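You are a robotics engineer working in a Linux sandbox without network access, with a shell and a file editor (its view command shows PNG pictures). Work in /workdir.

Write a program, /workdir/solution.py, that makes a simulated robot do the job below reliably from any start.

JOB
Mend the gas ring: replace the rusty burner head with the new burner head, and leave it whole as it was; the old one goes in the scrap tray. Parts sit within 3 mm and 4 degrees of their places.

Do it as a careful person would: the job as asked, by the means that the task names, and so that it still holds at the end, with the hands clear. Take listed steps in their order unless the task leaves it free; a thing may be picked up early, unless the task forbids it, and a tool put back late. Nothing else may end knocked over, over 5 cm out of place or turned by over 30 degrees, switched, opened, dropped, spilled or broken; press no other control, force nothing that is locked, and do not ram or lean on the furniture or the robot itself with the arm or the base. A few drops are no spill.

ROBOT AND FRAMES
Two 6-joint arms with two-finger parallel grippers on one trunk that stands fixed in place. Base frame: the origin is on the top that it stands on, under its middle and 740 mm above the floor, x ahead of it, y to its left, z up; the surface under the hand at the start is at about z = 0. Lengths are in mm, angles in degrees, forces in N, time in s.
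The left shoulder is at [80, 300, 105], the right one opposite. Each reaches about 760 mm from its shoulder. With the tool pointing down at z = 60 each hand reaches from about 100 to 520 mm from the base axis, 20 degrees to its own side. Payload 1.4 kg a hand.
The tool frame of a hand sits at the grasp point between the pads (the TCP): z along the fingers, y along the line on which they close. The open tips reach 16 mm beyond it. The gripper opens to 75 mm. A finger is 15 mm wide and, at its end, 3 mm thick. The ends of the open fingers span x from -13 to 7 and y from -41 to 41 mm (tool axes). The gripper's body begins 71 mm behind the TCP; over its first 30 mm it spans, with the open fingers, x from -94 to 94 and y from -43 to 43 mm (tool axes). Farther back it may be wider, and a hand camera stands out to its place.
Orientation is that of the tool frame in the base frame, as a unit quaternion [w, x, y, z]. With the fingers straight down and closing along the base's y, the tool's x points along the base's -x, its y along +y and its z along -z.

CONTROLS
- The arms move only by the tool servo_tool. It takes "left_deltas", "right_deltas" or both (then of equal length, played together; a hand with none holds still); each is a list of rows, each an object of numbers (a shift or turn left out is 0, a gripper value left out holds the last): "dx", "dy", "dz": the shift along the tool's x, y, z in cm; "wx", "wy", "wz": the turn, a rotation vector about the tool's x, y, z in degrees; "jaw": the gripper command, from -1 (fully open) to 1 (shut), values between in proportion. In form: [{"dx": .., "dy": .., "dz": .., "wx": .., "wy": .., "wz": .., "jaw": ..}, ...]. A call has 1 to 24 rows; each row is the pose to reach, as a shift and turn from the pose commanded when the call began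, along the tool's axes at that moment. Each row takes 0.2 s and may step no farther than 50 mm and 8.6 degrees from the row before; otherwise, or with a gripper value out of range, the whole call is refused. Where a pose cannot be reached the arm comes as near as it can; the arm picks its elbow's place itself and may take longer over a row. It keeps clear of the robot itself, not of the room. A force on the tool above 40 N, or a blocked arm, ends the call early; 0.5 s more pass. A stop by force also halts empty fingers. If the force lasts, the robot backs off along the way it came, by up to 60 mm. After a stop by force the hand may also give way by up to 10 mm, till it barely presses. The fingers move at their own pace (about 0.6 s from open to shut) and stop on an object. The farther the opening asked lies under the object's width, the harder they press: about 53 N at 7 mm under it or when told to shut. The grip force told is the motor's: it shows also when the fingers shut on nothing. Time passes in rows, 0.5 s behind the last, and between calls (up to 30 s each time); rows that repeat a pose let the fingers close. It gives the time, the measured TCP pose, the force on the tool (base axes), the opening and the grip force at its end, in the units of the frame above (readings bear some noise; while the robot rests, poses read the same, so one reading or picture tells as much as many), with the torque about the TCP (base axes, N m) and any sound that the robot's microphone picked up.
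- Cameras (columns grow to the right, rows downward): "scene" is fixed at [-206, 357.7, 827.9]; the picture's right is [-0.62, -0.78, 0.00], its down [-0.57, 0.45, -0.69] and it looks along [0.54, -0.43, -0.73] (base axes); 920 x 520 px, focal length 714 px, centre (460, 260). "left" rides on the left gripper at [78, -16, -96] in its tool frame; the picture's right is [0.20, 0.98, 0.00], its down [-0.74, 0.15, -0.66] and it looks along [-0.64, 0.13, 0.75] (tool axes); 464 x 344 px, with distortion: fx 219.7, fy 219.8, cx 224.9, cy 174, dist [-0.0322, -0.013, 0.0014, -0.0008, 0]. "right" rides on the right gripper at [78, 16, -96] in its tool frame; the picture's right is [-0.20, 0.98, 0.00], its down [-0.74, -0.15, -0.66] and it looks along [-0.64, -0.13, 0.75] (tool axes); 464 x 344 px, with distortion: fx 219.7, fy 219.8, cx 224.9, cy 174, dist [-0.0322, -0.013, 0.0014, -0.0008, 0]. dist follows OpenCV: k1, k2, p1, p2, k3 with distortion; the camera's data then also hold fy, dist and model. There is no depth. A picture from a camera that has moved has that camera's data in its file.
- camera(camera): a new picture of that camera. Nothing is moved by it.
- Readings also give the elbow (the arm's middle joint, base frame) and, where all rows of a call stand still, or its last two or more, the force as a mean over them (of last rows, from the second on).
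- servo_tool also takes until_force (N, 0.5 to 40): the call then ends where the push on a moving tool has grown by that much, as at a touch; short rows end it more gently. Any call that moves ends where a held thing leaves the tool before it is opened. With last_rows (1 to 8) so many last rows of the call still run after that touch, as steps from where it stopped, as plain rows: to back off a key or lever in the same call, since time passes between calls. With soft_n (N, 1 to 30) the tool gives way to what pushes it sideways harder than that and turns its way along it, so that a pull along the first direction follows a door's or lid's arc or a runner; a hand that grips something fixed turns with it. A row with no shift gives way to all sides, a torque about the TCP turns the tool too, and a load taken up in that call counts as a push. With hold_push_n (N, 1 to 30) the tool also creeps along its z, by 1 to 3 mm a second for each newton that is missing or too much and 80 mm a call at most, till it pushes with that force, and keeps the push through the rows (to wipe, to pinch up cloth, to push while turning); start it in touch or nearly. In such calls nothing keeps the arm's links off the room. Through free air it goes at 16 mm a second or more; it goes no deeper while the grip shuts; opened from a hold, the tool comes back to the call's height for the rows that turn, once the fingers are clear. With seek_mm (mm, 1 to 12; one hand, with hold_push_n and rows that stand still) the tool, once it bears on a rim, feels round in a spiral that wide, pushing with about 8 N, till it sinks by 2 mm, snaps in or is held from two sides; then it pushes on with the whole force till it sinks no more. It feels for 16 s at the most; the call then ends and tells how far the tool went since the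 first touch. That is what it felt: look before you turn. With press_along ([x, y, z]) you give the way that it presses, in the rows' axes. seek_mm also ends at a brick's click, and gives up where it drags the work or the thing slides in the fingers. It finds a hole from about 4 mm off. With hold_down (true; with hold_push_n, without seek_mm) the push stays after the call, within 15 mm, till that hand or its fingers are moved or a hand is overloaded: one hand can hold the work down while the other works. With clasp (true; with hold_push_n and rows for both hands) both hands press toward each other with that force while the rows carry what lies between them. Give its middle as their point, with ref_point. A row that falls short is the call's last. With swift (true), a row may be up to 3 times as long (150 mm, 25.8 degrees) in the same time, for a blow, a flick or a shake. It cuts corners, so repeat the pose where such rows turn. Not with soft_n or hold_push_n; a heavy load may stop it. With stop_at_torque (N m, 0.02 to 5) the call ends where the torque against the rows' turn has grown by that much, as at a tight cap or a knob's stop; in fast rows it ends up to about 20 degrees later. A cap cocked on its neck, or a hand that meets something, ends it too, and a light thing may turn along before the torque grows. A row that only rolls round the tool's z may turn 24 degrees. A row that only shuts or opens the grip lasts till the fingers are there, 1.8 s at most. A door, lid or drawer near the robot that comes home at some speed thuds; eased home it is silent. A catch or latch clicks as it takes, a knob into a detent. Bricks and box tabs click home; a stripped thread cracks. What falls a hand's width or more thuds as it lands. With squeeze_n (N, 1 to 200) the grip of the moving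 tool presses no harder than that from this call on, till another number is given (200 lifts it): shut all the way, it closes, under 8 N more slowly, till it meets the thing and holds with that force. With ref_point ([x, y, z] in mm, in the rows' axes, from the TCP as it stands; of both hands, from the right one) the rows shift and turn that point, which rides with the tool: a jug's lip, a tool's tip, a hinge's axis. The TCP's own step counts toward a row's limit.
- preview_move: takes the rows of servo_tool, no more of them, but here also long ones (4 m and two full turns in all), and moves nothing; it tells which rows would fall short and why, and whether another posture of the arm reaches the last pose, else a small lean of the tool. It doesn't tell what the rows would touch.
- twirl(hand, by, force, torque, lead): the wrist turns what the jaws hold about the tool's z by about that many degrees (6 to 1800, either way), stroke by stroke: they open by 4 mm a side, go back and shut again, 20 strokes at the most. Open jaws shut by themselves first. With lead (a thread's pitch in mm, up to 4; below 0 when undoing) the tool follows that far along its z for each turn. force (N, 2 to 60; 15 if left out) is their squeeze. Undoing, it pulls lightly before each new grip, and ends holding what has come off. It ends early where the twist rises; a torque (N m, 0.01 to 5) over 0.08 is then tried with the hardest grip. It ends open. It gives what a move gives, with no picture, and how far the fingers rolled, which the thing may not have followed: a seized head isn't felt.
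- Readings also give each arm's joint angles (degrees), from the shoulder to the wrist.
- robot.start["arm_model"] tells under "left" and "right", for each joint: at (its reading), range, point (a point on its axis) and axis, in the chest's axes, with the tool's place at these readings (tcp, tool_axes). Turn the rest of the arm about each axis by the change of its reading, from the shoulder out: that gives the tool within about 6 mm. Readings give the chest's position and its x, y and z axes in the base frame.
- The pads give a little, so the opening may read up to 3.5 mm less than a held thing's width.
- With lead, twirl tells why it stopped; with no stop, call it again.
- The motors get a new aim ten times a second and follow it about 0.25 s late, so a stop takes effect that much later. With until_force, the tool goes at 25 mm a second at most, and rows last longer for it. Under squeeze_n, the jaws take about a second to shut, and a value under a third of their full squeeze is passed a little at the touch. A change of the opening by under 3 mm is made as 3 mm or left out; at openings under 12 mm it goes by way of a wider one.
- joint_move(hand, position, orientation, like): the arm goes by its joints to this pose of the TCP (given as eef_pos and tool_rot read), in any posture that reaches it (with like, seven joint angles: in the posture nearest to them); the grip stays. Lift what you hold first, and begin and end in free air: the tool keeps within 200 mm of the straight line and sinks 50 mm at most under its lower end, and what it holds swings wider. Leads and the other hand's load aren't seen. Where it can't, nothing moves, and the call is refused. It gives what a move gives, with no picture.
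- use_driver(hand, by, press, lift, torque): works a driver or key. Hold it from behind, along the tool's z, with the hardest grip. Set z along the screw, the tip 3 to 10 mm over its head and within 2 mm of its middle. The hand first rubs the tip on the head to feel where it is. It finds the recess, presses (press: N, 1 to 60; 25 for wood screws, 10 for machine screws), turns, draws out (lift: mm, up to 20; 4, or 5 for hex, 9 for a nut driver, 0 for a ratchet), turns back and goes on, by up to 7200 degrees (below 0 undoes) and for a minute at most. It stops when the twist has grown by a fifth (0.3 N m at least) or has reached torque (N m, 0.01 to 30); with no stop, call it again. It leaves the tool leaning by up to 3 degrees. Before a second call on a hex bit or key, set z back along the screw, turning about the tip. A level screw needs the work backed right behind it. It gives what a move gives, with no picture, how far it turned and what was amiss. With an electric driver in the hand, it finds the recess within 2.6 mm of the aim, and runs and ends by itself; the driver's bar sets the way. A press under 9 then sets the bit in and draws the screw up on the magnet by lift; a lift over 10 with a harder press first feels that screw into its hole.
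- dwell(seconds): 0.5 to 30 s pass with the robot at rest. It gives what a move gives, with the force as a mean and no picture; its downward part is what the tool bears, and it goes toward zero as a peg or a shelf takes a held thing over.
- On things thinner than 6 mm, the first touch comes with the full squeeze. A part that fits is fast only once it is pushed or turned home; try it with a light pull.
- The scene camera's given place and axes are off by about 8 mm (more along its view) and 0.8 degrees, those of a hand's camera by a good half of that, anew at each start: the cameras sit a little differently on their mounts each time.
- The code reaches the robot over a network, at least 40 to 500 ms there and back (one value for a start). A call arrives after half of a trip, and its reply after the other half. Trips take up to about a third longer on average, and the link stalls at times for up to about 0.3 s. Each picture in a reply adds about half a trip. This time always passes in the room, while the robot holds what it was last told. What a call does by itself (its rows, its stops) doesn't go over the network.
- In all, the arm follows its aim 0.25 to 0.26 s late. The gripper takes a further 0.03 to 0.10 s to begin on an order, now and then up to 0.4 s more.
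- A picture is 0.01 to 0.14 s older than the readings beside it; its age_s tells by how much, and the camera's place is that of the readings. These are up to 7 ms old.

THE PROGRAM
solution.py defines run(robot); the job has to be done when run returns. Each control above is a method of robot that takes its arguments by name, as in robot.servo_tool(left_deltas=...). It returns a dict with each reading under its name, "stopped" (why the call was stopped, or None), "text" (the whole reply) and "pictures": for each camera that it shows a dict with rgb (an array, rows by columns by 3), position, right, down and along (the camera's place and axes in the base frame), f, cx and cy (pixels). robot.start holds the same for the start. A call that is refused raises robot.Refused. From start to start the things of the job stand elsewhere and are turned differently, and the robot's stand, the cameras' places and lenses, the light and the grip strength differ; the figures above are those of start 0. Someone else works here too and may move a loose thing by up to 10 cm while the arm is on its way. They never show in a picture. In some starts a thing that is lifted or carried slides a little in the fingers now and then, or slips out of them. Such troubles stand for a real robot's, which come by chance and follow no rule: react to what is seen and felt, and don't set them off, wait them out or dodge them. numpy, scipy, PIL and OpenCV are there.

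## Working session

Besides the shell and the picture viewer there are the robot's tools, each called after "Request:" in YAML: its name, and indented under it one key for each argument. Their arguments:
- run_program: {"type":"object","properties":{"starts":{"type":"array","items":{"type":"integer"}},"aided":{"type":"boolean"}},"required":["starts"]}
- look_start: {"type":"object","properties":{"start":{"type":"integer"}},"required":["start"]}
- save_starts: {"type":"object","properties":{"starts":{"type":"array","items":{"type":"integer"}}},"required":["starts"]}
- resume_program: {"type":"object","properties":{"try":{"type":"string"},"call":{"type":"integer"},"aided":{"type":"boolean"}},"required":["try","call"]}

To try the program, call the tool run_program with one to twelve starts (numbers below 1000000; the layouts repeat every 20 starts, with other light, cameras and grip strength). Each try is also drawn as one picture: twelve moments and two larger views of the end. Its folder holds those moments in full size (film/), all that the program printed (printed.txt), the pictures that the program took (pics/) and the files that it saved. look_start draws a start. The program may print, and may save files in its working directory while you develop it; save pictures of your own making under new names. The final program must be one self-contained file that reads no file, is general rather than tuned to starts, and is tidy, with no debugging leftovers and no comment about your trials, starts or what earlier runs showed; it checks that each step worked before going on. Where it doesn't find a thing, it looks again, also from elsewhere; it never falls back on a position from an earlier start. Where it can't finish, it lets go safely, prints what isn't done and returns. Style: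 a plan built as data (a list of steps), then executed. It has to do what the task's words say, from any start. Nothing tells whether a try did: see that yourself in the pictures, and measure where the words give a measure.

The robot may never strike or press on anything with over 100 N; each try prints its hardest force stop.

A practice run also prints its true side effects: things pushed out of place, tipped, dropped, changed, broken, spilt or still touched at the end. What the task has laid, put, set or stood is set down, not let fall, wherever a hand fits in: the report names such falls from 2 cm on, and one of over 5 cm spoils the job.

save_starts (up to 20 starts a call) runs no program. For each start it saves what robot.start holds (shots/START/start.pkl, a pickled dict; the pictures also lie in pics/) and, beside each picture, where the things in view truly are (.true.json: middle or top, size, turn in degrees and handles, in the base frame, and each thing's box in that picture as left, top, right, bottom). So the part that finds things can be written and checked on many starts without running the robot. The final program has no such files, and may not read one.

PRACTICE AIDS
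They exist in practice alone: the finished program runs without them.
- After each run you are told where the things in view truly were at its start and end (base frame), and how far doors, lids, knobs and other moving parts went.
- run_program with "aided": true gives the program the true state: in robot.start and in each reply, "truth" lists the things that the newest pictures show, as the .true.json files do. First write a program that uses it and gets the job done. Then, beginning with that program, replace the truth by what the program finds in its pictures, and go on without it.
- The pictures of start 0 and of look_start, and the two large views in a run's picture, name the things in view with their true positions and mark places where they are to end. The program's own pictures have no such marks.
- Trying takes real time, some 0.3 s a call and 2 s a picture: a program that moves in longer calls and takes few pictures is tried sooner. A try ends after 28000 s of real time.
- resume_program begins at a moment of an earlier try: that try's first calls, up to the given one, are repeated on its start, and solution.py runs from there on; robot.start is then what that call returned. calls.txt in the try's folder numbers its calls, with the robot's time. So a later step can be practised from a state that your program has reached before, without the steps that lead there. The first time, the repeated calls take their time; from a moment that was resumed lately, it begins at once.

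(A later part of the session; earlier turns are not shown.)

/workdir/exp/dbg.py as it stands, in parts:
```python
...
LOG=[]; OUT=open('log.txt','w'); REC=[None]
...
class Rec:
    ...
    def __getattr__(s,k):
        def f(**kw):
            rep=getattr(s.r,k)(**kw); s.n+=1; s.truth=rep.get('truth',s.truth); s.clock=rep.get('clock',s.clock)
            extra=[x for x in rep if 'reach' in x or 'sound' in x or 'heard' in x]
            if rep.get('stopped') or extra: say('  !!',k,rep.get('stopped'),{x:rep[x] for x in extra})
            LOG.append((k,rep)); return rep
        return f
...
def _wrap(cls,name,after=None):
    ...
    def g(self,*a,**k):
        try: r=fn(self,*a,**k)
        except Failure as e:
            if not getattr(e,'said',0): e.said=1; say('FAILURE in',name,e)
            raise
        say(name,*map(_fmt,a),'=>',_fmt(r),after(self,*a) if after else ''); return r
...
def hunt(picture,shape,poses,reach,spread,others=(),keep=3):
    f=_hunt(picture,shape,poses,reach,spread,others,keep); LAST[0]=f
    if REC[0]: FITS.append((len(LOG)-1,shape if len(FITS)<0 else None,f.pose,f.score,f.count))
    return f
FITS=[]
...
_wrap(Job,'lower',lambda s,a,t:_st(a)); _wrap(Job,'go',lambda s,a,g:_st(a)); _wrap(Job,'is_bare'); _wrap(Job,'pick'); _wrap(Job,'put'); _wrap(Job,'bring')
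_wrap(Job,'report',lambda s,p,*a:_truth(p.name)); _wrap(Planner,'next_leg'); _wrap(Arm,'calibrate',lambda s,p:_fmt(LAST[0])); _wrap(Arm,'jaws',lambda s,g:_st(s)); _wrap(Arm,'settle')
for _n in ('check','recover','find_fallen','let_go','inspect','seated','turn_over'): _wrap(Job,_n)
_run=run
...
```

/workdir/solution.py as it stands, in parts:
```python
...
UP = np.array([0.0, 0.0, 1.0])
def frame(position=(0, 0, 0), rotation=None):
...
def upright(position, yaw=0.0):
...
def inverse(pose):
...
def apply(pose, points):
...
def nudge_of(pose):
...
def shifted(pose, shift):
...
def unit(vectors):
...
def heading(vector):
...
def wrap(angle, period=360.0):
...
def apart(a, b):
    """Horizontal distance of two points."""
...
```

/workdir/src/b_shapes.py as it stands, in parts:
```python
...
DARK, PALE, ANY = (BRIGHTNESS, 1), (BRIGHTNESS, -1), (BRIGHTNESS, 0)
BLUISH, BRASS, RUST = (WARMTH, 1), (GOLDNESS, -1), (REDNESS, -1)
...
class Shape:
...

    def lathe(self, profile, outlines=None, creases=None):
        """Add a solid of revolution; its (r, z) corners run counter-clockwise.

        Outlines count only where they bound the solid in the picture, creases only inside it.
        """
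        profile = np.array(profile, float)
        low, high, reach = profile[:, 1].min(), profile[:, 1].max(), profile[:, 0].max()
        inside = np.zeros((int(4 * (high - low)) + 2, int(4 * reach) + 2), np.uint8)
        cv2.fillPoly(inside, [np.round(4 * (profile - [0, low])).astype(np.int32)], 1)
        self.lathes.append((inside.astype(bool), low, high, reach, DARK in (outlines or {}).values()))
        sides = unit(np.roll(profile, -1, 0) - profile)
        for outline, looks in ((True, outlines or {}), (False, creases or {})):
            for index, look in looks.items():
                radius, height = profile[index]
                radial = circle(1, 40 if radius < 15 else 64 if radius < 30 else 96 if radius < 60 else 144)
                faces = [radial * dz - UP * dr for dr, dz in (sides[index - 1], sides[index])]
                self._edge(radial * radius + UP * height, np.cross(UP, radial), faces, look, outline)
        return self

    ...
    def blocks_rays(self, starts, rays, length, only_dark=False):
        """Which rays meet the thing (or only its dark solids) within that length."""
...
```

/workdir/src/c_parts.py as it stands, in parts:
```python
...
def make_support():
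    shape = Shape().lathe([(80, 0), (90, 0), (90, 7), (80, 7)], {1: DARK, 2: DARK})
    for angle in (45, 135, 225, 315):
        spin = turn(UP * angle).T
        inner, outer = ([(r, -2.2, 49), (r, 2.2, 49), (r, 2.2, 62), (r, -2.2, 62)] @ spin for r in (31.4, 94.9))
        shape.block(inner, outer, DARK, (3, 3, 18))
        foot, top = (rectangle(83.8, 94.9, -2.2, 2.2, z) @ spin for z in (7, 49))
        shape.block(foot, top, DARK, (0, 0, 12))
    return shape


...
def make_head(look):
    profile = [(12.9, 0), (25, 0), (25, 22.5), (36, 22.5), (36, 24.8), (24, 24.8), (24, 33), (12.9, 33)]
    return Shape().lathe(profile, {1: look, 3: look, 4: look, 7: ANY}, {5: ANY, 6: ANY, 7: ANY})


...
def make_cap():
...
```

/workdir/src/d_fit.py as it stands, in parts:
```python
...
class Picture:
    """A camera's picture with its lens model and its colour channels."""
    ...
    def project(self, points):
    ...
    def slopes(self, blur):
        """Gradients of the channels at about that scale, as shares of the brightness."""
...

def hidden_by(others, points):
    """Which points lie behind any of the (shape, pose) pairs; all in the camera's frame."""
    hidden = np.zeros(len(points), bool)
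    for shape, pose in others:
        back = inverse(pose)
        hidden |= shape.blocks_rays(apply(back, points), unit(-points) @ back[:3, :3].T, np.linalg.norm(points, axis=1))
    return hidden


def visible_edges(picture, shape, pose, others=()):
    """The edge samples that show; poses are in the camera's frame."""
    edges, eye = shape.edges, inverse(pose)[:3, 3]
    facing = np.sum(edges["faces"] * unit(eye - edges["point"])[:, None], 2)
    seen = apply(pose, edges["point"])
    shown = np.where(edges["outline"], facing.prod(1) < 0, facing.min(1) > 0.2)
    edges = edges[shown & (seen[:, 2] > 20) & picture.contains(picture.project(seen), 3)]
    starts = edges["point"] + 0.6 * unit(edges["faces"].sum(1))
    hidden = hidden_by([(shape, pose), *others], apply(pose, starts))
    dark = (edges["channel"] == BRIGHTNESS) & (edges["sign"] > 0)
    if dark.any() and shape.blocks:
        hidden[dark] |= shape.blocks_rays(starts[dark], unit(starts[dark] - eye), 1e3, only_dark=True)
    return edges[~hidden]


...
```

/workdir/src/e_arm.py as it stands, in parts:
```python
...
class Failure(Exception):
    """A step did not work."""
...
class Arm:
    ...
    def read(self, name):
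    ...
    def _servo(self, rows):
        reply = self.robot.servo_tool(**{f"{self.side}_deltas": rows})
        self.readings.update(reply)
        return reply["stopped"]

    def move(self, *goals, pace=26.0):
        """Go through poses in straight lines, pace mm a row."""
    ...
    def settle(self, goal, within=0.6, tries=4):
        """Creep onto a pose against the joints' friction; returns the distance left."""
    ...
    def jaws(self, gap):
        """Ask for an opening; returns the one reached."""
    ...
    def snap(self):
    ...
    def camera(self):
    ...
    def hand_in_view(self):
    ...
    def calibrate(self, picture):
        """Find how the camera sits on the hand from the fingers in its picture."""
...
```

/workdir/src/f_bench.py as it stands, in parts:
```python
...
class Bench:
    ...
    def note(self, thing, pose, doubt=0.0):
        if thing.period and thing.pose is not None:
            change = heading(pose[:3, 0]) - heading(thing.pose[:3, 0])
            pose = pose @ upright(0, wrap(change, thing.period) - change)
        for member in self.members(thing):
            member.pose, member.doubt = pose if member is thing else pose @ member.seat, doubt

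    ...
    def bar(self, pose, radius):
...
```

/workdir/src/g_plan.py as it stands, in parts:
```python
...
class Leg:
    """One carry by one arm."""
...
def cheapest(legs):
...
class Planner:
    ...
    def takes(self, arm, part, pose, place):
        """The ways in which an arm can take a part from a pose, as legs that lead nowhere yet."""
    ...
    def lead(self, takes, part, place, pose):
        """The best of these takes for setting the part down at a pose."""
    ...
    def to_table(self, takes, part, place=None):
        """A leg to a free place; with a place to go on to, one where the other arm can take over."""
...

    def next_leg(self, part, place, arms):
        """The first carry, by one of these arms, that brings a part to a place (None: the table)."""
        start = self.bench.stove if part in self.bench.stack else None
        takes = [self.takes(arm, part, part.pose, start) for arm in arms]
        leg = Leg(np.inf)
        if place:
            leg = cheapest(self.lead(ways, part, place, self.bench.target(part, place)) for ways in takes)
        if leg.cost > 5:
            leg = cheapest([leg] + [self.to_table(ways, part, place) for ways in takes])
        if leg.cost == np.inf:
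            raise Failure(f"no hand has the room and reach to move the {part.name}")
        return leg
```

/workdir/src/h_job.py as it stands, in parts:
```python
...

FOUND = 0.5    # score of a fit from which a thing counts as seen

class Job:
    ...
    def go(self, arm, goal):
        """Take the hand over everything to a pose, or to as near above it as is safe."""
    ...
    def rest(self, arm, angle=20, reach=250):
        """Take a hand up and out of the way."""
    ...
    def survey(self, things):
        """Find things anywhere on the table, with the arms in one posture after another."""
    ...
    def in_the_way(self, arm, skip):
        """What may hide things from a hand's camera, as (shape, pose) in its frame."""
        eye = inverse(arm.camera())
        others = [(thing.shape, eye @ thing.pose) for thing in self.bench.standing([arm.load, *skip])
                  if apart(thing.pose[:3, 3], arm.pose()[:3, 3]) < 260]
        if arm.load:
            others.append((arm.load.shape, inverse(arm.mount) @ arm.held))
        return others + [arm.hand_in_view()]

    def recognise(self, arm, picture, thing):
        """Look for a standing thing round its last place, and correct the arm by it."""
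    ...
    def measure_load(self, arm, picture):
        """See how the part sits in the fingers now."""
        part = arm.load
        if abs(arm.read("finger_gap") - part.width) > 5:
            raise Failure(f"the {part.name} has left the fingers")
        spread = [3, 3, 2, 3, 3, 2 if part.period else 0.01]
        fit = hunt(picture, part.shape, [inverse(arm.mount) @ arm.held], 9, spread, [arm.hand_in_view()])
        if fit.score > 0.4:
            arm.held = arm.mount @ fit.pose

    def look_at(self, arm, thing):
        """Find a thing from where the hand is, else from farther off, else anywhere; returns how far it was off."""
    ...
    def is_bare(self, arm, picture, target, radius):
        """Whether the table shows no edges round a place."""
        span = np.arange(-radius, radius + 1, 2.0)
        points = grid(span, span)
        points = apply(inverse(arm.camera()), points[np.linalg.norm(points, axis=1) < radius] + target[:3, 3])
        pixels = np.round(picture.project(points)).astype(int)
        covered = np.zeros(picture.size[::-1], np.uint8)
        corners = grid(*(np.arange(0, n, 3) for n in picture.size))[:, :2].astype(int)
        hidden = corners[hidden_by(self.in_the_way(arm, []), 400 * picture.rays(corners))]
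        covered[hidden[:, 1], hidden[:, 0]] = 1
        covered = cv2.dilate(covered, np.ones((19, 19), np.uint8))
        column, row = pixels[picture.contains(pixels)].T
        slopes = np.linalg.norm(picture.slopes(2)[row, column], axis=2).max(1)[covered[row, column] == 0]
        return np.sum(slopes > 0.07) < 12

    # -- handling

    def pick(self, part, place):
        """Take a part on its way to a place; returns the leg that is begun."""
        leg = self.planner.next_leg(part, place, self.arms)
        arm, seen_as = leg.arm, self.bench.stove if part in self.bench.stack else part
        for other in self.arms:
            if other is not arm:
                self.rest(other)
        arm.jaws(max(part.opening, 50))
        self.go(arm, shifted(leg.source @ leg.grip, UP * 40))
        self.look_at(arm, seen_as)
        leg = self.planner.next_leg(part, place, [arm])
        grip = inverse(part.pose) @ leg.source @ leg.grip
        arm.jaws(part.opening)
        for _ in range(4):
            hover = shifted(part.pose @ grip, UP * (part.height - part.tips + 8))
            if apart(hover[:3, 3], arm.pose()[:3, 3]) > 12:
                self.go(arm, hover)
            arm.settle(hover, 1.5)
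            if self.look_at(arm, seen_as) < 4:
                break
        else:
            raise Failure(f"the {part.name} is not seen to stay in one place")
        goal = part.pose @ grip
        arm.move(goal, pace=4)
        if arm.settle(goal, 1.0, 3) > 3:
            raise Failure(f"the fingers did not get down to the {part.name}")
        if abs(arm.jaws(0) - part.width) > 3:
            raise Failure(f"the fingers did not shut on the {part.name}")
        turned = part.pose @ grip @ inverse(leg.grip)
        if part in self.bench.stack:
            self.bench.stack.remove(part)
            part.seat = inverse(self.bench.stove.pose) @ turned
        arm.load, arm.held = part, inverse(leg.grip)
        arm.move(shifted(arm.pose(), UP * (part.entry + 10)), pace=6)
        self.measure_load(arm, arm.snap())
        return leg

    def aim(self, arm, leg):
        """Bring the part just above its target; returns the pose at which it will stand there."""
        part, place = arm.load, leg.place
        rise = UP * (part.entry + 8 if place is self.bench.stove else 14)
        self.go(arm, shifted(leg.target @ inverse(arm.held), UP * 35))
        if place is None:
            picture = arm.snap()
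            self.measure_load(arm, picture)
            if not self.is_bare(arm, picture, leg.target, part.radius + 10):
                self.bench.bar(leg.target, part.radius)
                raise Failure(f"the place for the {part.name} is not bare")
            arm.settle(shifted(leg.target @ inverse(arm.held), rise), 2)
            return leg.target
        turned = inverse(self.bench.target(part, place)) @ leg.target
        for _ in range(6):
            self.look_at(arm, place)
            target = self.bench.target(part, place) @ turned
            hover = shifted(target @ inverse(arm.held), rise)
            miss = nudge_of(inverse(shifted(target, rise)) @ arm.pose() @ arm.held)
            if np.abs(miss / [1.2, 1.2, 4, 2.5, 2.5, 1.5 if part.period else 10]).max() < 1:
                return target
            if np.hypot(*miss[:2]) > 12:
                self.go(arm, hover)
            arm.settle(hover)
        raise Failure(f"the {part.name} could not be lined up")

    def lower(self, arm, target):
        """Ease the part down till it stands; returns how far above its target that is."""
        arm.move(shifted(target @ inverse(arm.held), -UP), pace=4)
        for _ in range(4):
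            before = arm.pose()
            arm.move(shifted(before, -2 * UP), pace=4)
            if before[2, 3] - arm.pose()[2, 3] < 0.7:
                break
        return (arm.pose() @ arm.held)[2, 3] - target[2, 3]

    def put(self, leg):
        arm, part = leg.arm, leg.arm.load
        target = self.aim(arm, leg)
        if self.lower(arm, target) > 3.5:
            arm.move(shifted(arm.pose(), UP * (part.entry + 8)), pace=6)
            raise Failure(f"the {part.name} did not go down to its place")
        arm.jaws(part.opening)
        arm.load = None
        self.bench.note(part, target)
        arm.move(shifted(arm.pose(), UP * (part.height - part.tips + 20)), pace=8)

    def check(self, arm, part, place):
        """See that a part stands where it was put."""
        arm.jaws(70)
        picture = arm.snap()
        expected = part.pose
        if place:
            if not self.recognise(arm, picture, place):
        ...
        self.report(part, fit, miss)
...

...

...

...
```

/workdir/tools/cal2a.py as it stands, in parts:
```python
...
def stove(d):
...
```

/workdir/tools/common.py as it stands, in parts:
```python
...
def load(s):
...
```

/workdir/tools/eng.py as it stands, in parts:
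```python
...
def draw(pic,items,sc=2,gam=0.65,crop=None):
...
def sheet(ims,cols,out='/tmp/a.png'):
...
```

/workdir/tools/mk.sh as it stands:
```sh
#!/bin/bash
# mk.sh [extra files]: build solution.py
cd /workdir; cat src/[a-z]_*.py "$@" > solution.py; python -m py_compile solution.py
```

View /tmp/a.png

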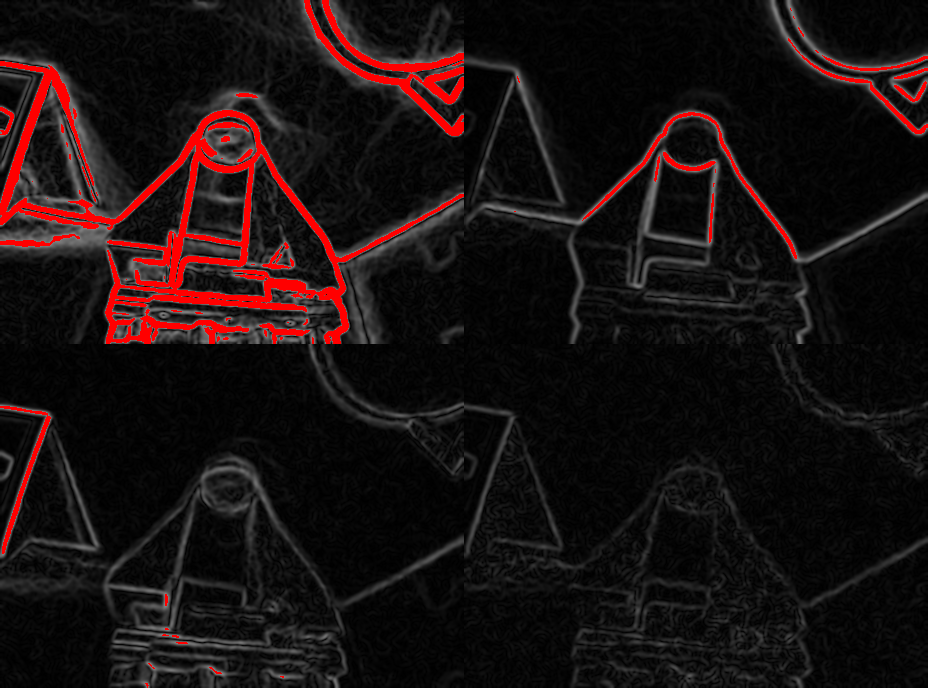

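```bash
cd /workdir; grep -nE "new burner head|burner cap|measure_load" runs/007_start1/log.txt | grep -E "recognise|measure_load|report" | cut -c1-250
```

```text
21:[17 t35] measure_load left  => None Fit(0.88 n245) [320.2  63.3  76.7] yaw-61.3 tilt1.3 held [-32.4   0.3  65.4] gap 4.6 truth [323.0, 68.0, 107.0] yaw -60.0 tilt 1 z [74.0, 140.0]
24:[20 t40] measure_load left  => None Fit(0.93 n245) [361.9 364.3  44.7] yaw-32.0 tilt1.1 held [-32.4   0.3  65.4] gap 4.6 truth [364.0, 367.0, 77.0] yaw -31.0 tilt 2 z [42.0, 112.0]
46:[48 t76] measure_load right  => None Fit(0.39 n57) [314.4  72.5  97.3] yaw55.8 tilt0.7 held [ 6.2  0.  30. ] gap 36.5 truth [324.0, 65.0, 107.0] yaw -60.0 tilt 1 z [96.0, 119.0]
49:[51 t81] measure_load right  => None Fit(0.91 n50) [ 376.2 -144.1   31.7] yaw26.4 tilt1.3 held [ 7.2 -0.2 31.1] gap 36.5 truth [384.0, -146.0, 44.0] yaw -89.0 tilt 1 z [33.0, 56.0]
56:[59 t89] report burner cap Fit(0.98 n64) [ 1.2 -0.1 -2.1 -0.   0.8  0. ] => None truth [384.0, -147.0, 11.0] yaw -89.0 tilt 0 z [0.0, 22.0]
69:[74 t108] measure_load right  => None Fit(0.66 n137) [319.1  72.7  98.4] yaw55.3 tilt0.2 held [  3.9 -32.4  26.3] gap 14.9 truth [327.0, 68.0, 105.0] yaw -57.0 tilt 1 z [97.0, 113.0]
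72:[78 t116] measure_load right  => None Fit(0.87 n137) [ 328.1 -441.7   32.8] yaw-27.9 tilt0.5 held [  3.6 -32.8  26.3] gap 14.9 truth [338.0, -439.0, 41.0] yaw -140.0 tilt 1 z [33.0, 50.0]
92:[100 t145] measure_load right  => None Fit(0.67 n181) [315.1  69.1  79.4] yaw55.3 tilt0.8 held [10.4 -0.1 41.7] gap 46.8 truth [325.0, 65.0, 96.0] yaw -59.0 tilt 2 z [79.0, 114.0]
95:[103 t151] measure_load right  => None Fit(0.74 n180) [ 451.9 -303.4   41.2] yaw-0.8 tilt2.4 held [11.2 -0.  40.9] gap 46.8 truth [462.0, -304.0, 61.0] yaw -115.0 tilt 2 z [43.0, 79.0]
99:[110 t158] measure_load right  => None Fit(0.69 n181) [ 443.  -298.4   17.6] yaw1.9 tilt0.8 held [11.2  0.1 40.1] gap 46.8 truth [451.0, -299.0, 34.0] yaw -113.0 tilt 1 z [17.0, 51.0]
112:[119 t169] recognise right  new burner head => True Fit(0.53 n182) [ 256.9 -196.1    0. ] yaw5.7 tilt0.0 resid [-0.2 -0.2  0.5 -0.1 -0.3 -5.8] truth [267.0, -199.0, 17.0] yaw 33.0 tilt 0 z [0.0, 33.0]
117:[123 t173] recognise right  new burner head => False Fit(0.48 n191) [ 256.9 -196.1    0. ] yaw5.7 tilt0.0 resid [ 0.3 -0.2  0.6 -0.3 -0.3 -5.7] truth [267.0, -199.0, 17.0] yaw 33.0 tilt 0 z [0.0, 33.0]
119:[126 t176] recognise right  new burner head => True Fit(0.57 n193) [ 257.3 -195.2    0. ] yaw5.7 tilt0.0 resid [ 0.4  0.1 -0.4 -0.  -0.2  0.1] truth [267.0, -199.0, 17.0] yaw 33.0 tilt 0 z [0.0, 33.0]
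122:[133 t186] measure_load right  => None Fit(0.48 n180) [ 248.6 -199.4   13.2] yaw27.8 tilt1.9 held [10.5 -0.  41.8] gap 46.8 truth [257.0, -203.0, 29.0] yaw 33.0 tilt 2 z [11.0, 47.0]
125:[136 t192] measure_load right  => None Fit(0.40 n180) [315.5  70.1 100.4] yaw55.5 tilt0.6 held [10.5 -0.  41.8] gap 46.8 truth [325.0, 64.0, 116.0] yaw 61.0 tilt 1 z [99.0, 134.0]
128:[141 t196] measure_load right  => None Fit(0.37 n180) [317.1  72.3  86.2] yaw55.1 tilt0.3 held [10.5 -0.  41.8] gap 46.8 truth [325.0, 67.0, 103.0] yaw 61.0 tilt 1 z [86.0, 120.0]
135:[147 t203] report new burner head Fit(0.29 n182) [ 0.2  0.3 -0.3 -0.1 -0.1  0. ] => None truth [326.0, 67.0, 79.0] yaw 61.0 tilt 0 z [62.0, 95.0]
148:[163 t224] measure_load right  => None Fit(0.83 n135) [ 330.1 -445.9   14.5] yaw-18.7 tilt1.6 held [  3.7 -32.3  24.3] gap 14.9 truth [337.0, -443.0, 21.0] yaw -139.0 tilt 1 z [13.0, 29.0]
151:[166 t232] measure_load right  => None Fit(0.81 n136) [319.   70.9 117.5] yaw55.3 tilt1.3 held [  3.6 -32.4  24.5] gap 14.9 truth [327.0, 63.0, 124.0] yaw -65.0 tilt 1 z [116.0, 132.0]
154:[169 t234] measure_load right  => None Fit(0.81 n134) [317.7  74.6 103.2] yaw55.3 tilt0.4 held [  3.7 -32.2  24.3] gap 14.9 truth [326.0, 67.0, 109.0] yaw -65.0 tilt 0 z [101.0, 117.0]
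167:[178 t246] recognise right  burner cap => True Fit(0.99 n64) [ 376.6 -145.1    0. ] yaw23.8 tilt0.0 resid [ 1.4 -0.2 -2.4  0.1  1.5  2.4] truth [384.0, -147.0, 11.0] yaw -89.0 tilt 0 z [0.0, 22.0]
171:[182 t250] recognise right  burner cap => True Fit(0.97 n64) [ 376.7 -144.7    0. ] yaw14.2 tilt0.0 resid [ 1.6 -0.  -1.9 -0.5  0.3  9.6] truth [384.0, -147.0, 11.0] yaw -89.0 tilt 0 z [0.0, 22.0]
174:[189 t257] measure_load right  => None Fit(0.93 n49) [ 374.9 -146.1   12.2] yaw16.5 tilt1.1 held [ 3.9 -0.6 29.4] gap 36.1 truth [382.0, -150.0, 24.0] yaw -89.0 tilt 1 z [12.0, 35.0]
177:[192 t262] measure_load right  => None Fit(0.72 n50) [321.4  71.6 126.5] yaw55.0 tilt2.0 held [ 3.9 -0.8 29.6] gap 36.1 truth [329.0, 65.0, 138.0] yaw -50.0 tilt 1 z [127.0, 149.0]
180:[197 t266] measure_load right  => None Fit(0.44 n50) [315.6  72.4 104.9] yaw55.7 tilt3.2 held [ 6.3 -0.  27. ] gap 36.1 truth [325.0, 68.0, 114.0] yaw -50.0 tilt 1 z [103.0, 126.0]
183:[202 t270] measure_load right  => None Fit(0.48 n50) [319.   73.6 104.9] yaw55.9 tilt0.8 held [ 6.2 -0.1 26.9] gap 36.1 truth [328.0, 69.0, 115.0] yaw -50.0 tilt 4 z [103.0, 127.0]
190:[208 t277] report burner cap Fit(0.44 n36) [-0.  -3.   0.1  0.3 -0.1  0. ] => None truth [327.0, 67.0, 99.0] yaw -49.0 tilt 0 z [88.0, 110.0]
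205:[225 t300] measure_load left  => None Fit(0.93 n244) [405.5 352.   10.1] yaw-32.4 tilt1.6 held [-31.4   0.3  65.4] gap 4.6 truth [410.0, 358.0, 41.0] yaw -31.0 tilt 2 z [7.0, 75.0]
208:[228 t306] measure_load left  => None Fit(0.87 n244) [317.9  75.7 102.1] yaw-58.7 tilt0.8 held [-31.4   0.2  65.4] gap 4.6 truth [324.0, 81.0, 131.0] yaw -57.0 tilt 1 z [98.0, 164.0]
212:[234 t310] measure_load left  => None Fit(0.86 n244) [321.   58.3  79.4] yaw-62.2 tilt0.4 held [-31.3   0.2  65.4] gap 4.6 truth [328.0, 65.0, 109.0] yaw -61.0 tilt 0 z [77.0, 141.0]
215:[239 t314] measure_load left  => None Fit(0.88 n244) [320.5  59.4  77. ] yaw-61.1 tilt0.1 held [-31.3   0.2  65.5] gap 4.6 truth [328.0, 65.0, 107.0] yaw -60.0 tilt 0 z [76.0, 139.0]
```

```bash
cd /workdir; export OMP_NUM_THREADS=1 OPENBLAS_NUM_THREADS=1; cat > /tmp/t2.py <<'E'
import sys; sys.path.insert(0,'/workdir/tools')
from eng import *
L=pickle.load(open('runs/007_start1/log.pkl','rb')); F=pickle.load(open('runs/007_start1/fits.pkl','rb'))
ims=[]
def get(n,score):
    f=[f for f in F if f[0]==n and abs(f[3]-score)<0.006][-1]
    p=list(L[n][1]['pictures'].values())[0]; return Picture(p),f[2]
for n,sc,sh in [(123,.48,make_head(BLUISH)),(133,.48,make_head(BLUISH)),(141,.37,make_head(BLUISH)),(147,.29,make_head(BLUISH)),(48,.39,make_cap()),(189,.93,make_cap()),(197,.44,make_cap()),(208,.44,make_cap())]:
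    pic,pose=get(n,sc); c=np.round(pic.project(pose[:3,3])).astype(int); r=62 if n>100 and n<150 else 40
    k=4 if r==62 else 6
    a=draw(pic,[(sh,pose,[])],sc=k,crop=(c[0]-r,c[1]-r,c[0]+r,c[1]+r)); ims.append(a)
sheet(ims,4)
E
python /tmp/t2.py
```

```text
(no output)
```

View /tmp/a.png

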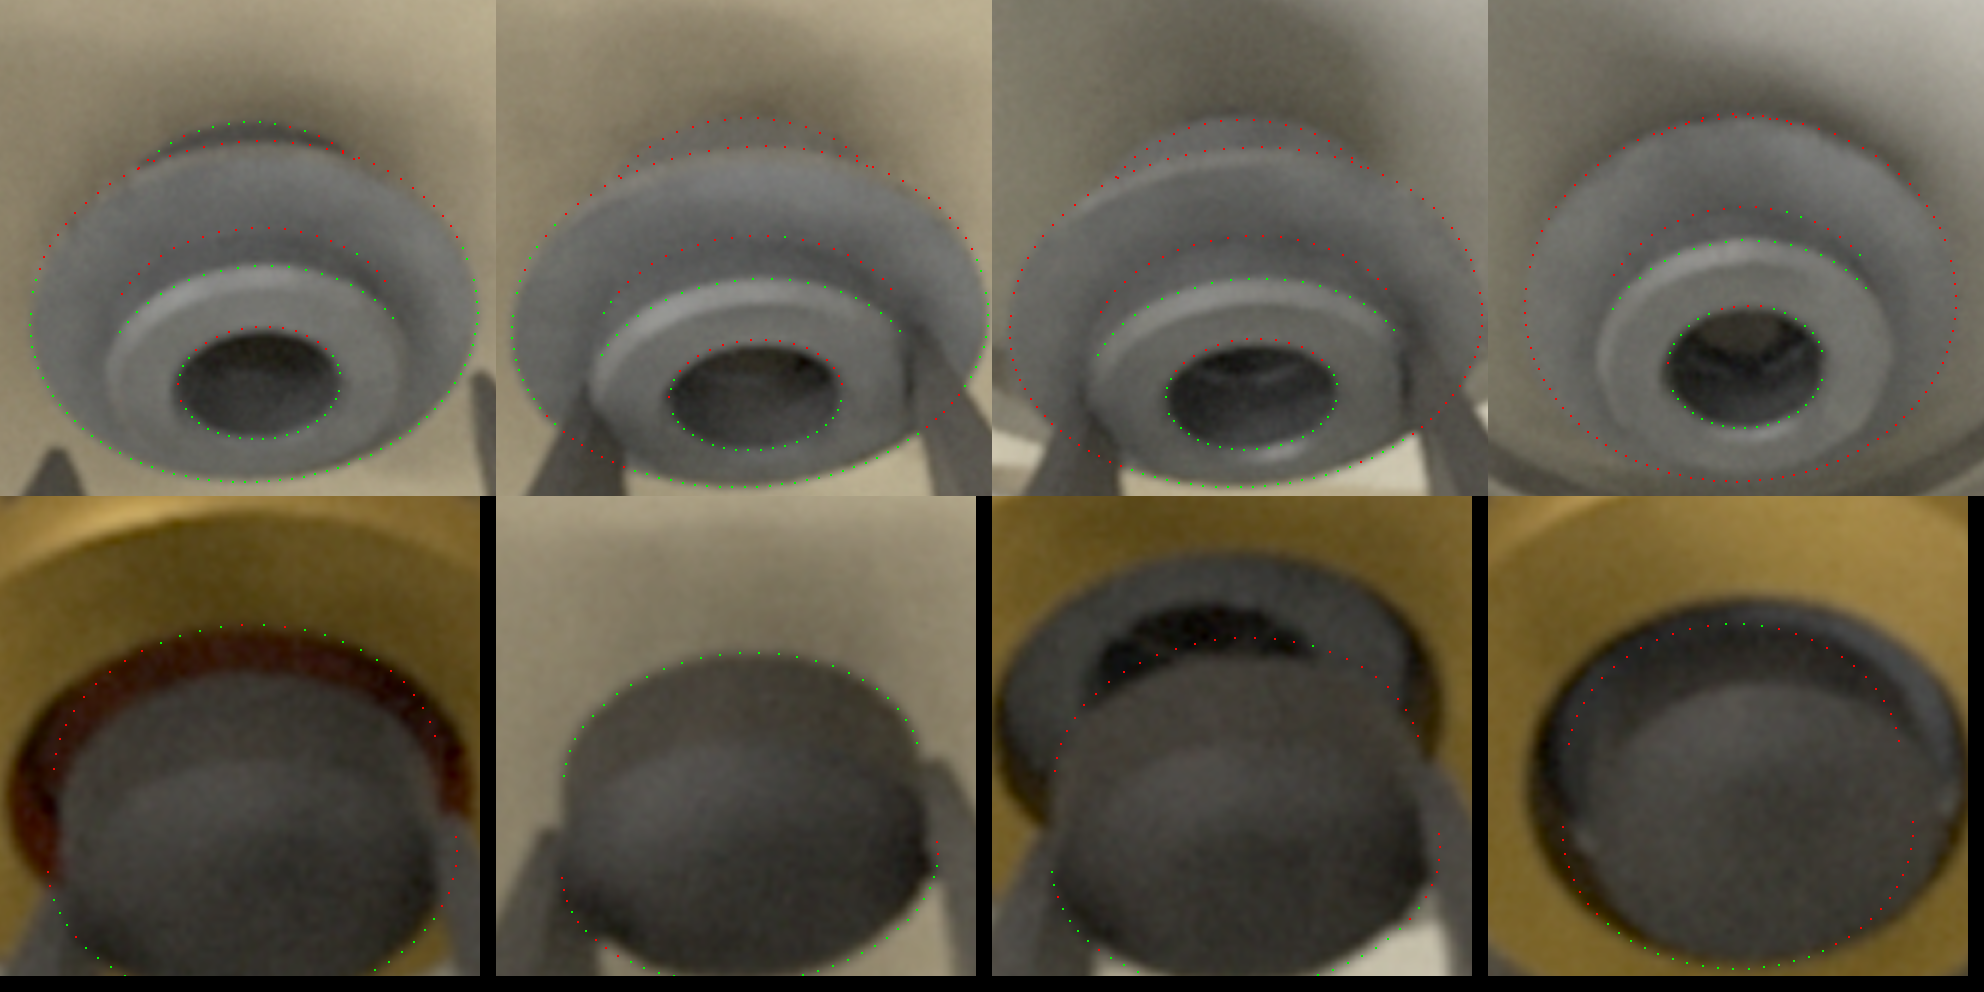

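```bash
cd /workdir; cp -r src old/src2; python - <<'E'
import re
def sub(f,a,b,c=1):
    s=open(f).read(); assert a in s,(f,a); open(f,'w').write(s.replace(a,b,c))
# dark backdrops
sub('src/b_shapes.py','def lathe(self, profile, outlines=None, creases=None):','def lathe(self, profile, outlines, creases=None, dark=False):')
sub('src/b_shapes.py','low, high, reach, DARK in (outlines or {}).values()))','low, high, reach, dark))')
sub('src/b_shapes.py','((True, outlines or {}), (False','((True, outlines), (False')
sub('src/c_parts.py','{1: DARK, 2: DARK})','{1: DARK, 2: DARK}, dark=True)')
sub('src/c_parts.py','{5: ANY, 6: ANY, 7: ANY})','{5: ANY, 6: ANY, 7: ANY}, dark=True)')
sub('src/d_fit.py','''def hidden_by(others, points):
    """Which points lie behind any of the (shape, pose) pairs; all in the camera's frame."""
    hidden = np.zeros(len(points), bool)
    for shape, pose in others:
        back = inverse(pose)
        hidden |= shape.blocks_rays(apply(back, points), unit(-points) @ back[:3, :3].T, np.linalg.norm(points, axis=1))
    return hidden
''','''def hidden_by(others, points, backdrop=False):
    """Which points lie behind any of the (shape, pose) pairs, or before a dark one; all in the camera's frame."""
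    hidden = np.zeros(len(points), bool)
    rays, length = (unit(points), 1e3) if backdrop else (unit(-points), np.linalg.norm(points, axis=1))
    for shape, pose in others:
        hidden |= shape.blocks_rays(apply(inverse(pose), points), rays @ pose[:3, :3], length, only_dark=backdrop)
    return hidden
''')
sub('src/d_fit.py','''    starts = edges["point"] + 0.6 * unit(edges["faces"].sum(1))
    hidden = hidden_by([(shape, pose), *others], apply(pose, starts))
''','''    starts, solids = apply(pose, edges["point"] + 0.6 * unit(edges["faces"].sum(1))), [(shape, pose), *others]
    hidden = hidden_by(solids, starts)
''')
sub('src/d_fit.py','''    if dark.any() and shape.blocks:
        hidden[dark] |= shape.blocks_rays(starts[dark], unit(starts[dark] - eye), 1e3, only_dark=True)
''','''    if dark.any():
        hidden[dark] |= hidden_by(solids, starts[dark], backdrop=True)
''')
sub('src/e_arm.py','''        reply = self.robot.servo_tool(**{f"{self.side}_deltas": rows})
''','''        try:
            reply = self.robot.servo_tool(**{f"{self.side}_deltas": rows})
        except self.robot.Refused as refusal:
            raise Failure(f"a move of the {self.side} arm was refused: {refusal}") from refusal
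''')
sub('src/f_bench.py','''        if thing.period and thing.pose is not None:
            change = heading(pose[:3, 0]) - heading(thing.pose[:3, 0])
            pose = pose @ upright(0, wrap(change, thing.period) - change)
''','''        if thing.pose is not None:
            change = heading(pose[:3, 0]) - heading(thing.pose[:3, 0])
            pose = pose @ upright(0, (wrap(change, thing.period) if thing.period else 0) - change)
''')
s=open('src/g_plan.py').read()
i=s.index('    def next_leg(')
s=s[:i]+'''    def best_leg(self, part, place, takes):
        """The carry that starts a part on its way to a place (None: the table), given each arm's takes."""
        leg = Leg(np.inf)
        if place:
            leg = cheapest(self.lead(ways, part, place, self.bench.target(part, place)) for ways in takes)
        if leg.cost > 5:
            leg = cheapest([leg] + [self.to_table(ways, part, place) for ways in takes])
        if leg.cost == np.inf and place:
            leg = cheapest(self.to_table(ways, part) for ways in takes)
        if leg.cost == np.inf:
            raise Failure(f"no hand has the room and reach to move the {part.name}")
        return leg

    def next_leg(self, part, place, arms):
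        start = self.bench.stove if part in self.bench.stack else None
        return self.best_leg(part, place, [self.takes(arm, part, part.pose, start) for arm in arms])

    def onward(self, arm, place):
        """The carry for what an arm holds, as it holds it."""
        return self.best_leg(arm.load, place, [[Leg(0.0, arm, inverse(arm.held))]])
'''
open('src/g_plan.py','w').write(s)

s=open('src/h_job.py').read()
s=s.replace('FOUND = 0.5 ','FOUND = 0.42')
s=s.replace('''9, spread, [arm.hand_in_view()])
        if fit.score > 0.4:''','''9, spread, self.in_the_way(arm, [part]))
        if fit.score > FOUND:''')
s=s.replace('''        if arm.load:
            others.append(''','''        if arm.load and arm.load not in skip:
            others.append(''')
s=s.replace('''        slopes = np.linalg.norm(picture.slopes(2)[row, column], axis=2).max(1)[covered[row, column] == 0]
        return np.sum(slopes > 0.07) < 12''','''        slopes = np.linalg.norm(picture.slopes(2)[row, column], axis=2)[covered[row, column] == 0]
        return np.sum((slopes > [0.17, 0.08, 0.06, 0.06]).any(1)) < 12''')
i=s.index('    # -- handling')
s=s[:i]+'''    # -- handling

    def pick(self, part, place):
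        """Take a part on its way to a place; returns the arm that has it."""
        leg = self.planner.next_leg(part, place, self.arms)
        arm, seen_as = leg.arm, self.bench.stove if part in self.bench.stack else part
        for other in self.arms:
            if other is not arm:
                self.rest(other)
        arm.jaws(max(part.opening, 50))
        self.go(arm, shifted(leg.source @ leg.grip, UP * 40))
        self.look_at(arm, seen_as)
        leg = self.planner.next_leg(part, place, [arm])
        grip = inverse(part.pose) @ leg.source @ leg.grip
        arm.jaws(part.opening)
        for _ in range(4):
            hover = shifted(part.pose @ grip, UP * (part.height - part.tips + 8))
            if apart(hover[:3, 3], arm.pose()[:3, 3]) > 12:
                self.go(arm, hover)
            arm.settle(hover, 1.5)
            if self.look_at(arm, seen_as) < 4 and apart(hover[:3, 3], arm.pose()[:3, 3]) < 6:
                break
        else:
            raise Failure(f"the fingers could not be lined up with the {part.name}")
        goal = part.pose @ grip
        arm.move(goal, pace=4)
        if arm.settle(goal, 1.0, 3) > 3 or abs(arm.jaws(0) - part.width) > 3:
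            self.release(arm, part)
            raise Failure(f"the fingers did not shut on the {part.name}")
        if part in self.bench.stack:
            self.bench.stack.remove(part)
            part.seat = inverse(self.bench.stove.pose) @ goal @ inverse(leg.grip)
        arm.load, arm.held = part, inverse(leg.grip)
        arm.move(shifted(arm.pose(), UP * (part.entry + 10)), pace=6)
        self.measure_load(arm, arm.snap())
        return arm

    def aim(self, arm, leg):
        """Bring the part just above its target; returns the pose at which it will stand there."""
        part, place = arm.load, leg.place
        rise = UP * (part.entry + 8 if place is self.bench.stove else 14)
        self.go(arm, shifted(leg.target @ inverse(arm.held), UP * 35))
        if place is None:
            picture = arm.snap()
            self.measure_load(arm, picture)
            if not self.is_bare(arm, picture, leg.target, part.radius + 10):
                self.bench.bar(leg.target, part.radius)
                raise Failure(f"the place for the {part.name} is not bare")
            arm.settle(shifted(leg.target @ inverse(arm.held), rise), 2)
            return leg.target
        turned = inverse(self.bench.target(part, place)) @ leg.target
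        for _ in range(6):
            if self.look_at(arm, place) > 30:
                raise Failure(f"the {place.name} is not where it was thought to be")
            target = self.bench.target(part, place) @ turned
            hover = shifted(target @ inverse(arm.held), rise)
            miss = nudge_of(inverse(shifted(target, rise)) @ arm.pose() @ arm.held)
            if np.abs(miss / [1.2, 1.2, 4, 2.5, 2.5, 1.5 if part.period else 10]).max() < 1:
                return target
            if np.hypot(*miss[:2]) > 12:
                self.go(arm, hover)
            arm.settle(hover)
        raise Failure(f"the {part.name} could not be lined up")

    def lower(self, arm, target):
        """Ease the part down till it stands; returns how far above its target that is."""
        arm.move(shifted(target @ inverse(arm.held), -UP), pace=4)
        for _ in range(4):
            before = arm.pose()
            arm.move(shifted(before, -2 * UP), pace=4)
            if before[2, 3] - arm.pose()[2, 3] < 0.7:
                break
        return (arm.pose() @ arm.held)[2, 3] - target[2, 3]

    def release(self, arm, part):
        arm.jaws(part.opening)
        arm.load = None
        arm.move(shifted(arm.pose(), UP * (part.height - part.tips + 20)), pace=8)

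    def put(self, leg):
        arm, part = leg.arm, leg.arm.load
        target = self.aim(arm, leg)
        if self.lower(arm, target) > (3.5 if leg.place is self.bench.stove else 6):
            arm.move(shifted(arm.pose(), UP * (part.entry + 8)), pace=6)
            raise Failure(f"the {part.name} did not go down to its place")
        self.bench.note(part, target)
        self.release(arm, part)

    def check(self, arm, part, place):
        """See that a part stands where it was put."""
        arm.jaws(70)
        picture = arm.snap()
        expected = part.pose
        if place:
            self.recognise(arm, picture, place)
            expected = self.bench.target(part, place)
        spread = [4, 4, 2, 3, 3, 4 if part.period else 0.01]
        others = self.in_the_way(arm, [part, place])
        fit = hunt(picture, part.shape, [inverse(arm.camera()) @ expected], 8, spread, others)
        miss = nudge_of(inverse(expected) @ arm.camera() @ fit.pose)
        self.report(part, fit, miss)
        if place is self.bench.stove:
            self.bench.stack.append(part)

    def report(self, part, fit, miss):
        pass

    def holder(self):
        return next((arm for arm in self.arms if arm.load), None)

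    def recover(self):
        """After a failed try: if the part has left the fingers, find it."""
        arm = self.holder()
        if arm and abs(arm.read("finger_gap") - arm.load.width) > 5:
            part, arm.load = arm.load, None
            self.bench.note(part, frame([*arm.pose()[:2, 3], 0]), 45)
            arm.jaws(70)
            arm.snap()
            self.rest(arm)
            self.survey([part])

    def bring(self, name, destination):
        """Bring a part to a thing, or to a free place on the table."""
        part, place = self.bench.things[name], self.bench.things.get(destination)
        for _ in range(TRIES):
            try:
                self.recover()
                leg = self.planner.onward(self.holder() or self.pick(part, place), place)
                self.put(leg)
                self.check(leg.arm, part, leg.place)
                if leg.place is place:
                    return
            except Failure as trouble:
                print(f"Trying again: {trouble}.")
        raise Failure(f"the {name} could not be brought to the {destination}")

    def prepare(self):
        for arm in self.arms:
            arm.calibrate(Picture(self.robot.start["pictures"][arm.side]))
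        self.survey([thing for thing in self.bench.things.values() if thing not in self.bench.stack])

    def withdraw(self):
        """Set down what is still held, and take the hands away."""
        for arm in self.arms:
            try:
                if arm.load:
                    self.put(self.planner.onward(arm, None))
                self.rest(arm)
            except Failure as trouble:
                print(f"While clearing the hands: {trouble}.")


TRIES = 6
PLAN = [
    ("pan support", "table"),
    ("burner cap", "table"),
    ("flame ring", "table"),
    ("rusty burner head", "scrap tray"),
    ("new burner head", "gas ring"),
    ("flame ring", "gas ring"),
    ("burner cap", "gas ring"),
    ("pan support", "gas ring"),
]


def run(robot):
    job, left = Job(robot), list(PLAN)
    try:
        job.prepare()
        while left:
            job.bring(*left[0])
            left.pop(0)
    except Failure as trouble:
        print(f"Stopped: {trouble}. Not done:", "; ".join(f"{name} to the {place}" for name, place in left))
    job.withdraw()
'''
open('src/h_job.py','w').write(s)
# debug wrapper: log args, and fits with their context
sub('exp/dbg.py',"LOG.append((k,rep)); return rep","LOG.append((k,{**rep,'_args':kw})); return rep")
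sub('exp/dbg.py',"FITS.append((len(LOG)-1,shape if len(FITS)<0 else None,f.pose,f.score,f.count))","FITS.append((len(LOG)-1,_name(shape),f.pose,f.score,f.count,[(_name(o),p) for o,p in others],poses[0],spread,CTX[-1] if CTX else ''))")
sub('exp/dbg.py',"FITS=[]","""FITS=[]; CTX=[]; JOB=[None]
def _name(shape):
    for t in JOB[0].bench.things.values():
        if t.shape is shape: return t.name
    if len(shape.lathes)>=2: return ('stove',[(p.name) for p in JOB[0].bench.stack])
    return 'hand' if not len(shape.edges) else 'fingers'
_ji=Job.__init__
def _init(s,r): JOB[0]=s; _ji(s,r)
Job.__init__=_init""")
sub('exp/dbg.py',"        try: r=fn(self,*a,**k)\n","        CTX.append(name)\n        try: r=fn(self,*a,**k)\n")
sub('exp/dbg.py',"            raise\n","            raise\n        finally: CTX.pop()\n")
sub('exp/dbg.py',"_wrap(Planner,'next_leg');","_wrap(Planner,'next_leg'); _wrap(Planner,'onward');")
sub('exp/dbg.py',"('check','recover',","('check',")
E
tools/mk.sh exp/dbg.py; wc -l solution.py
```

```text
1273 solution.py
```

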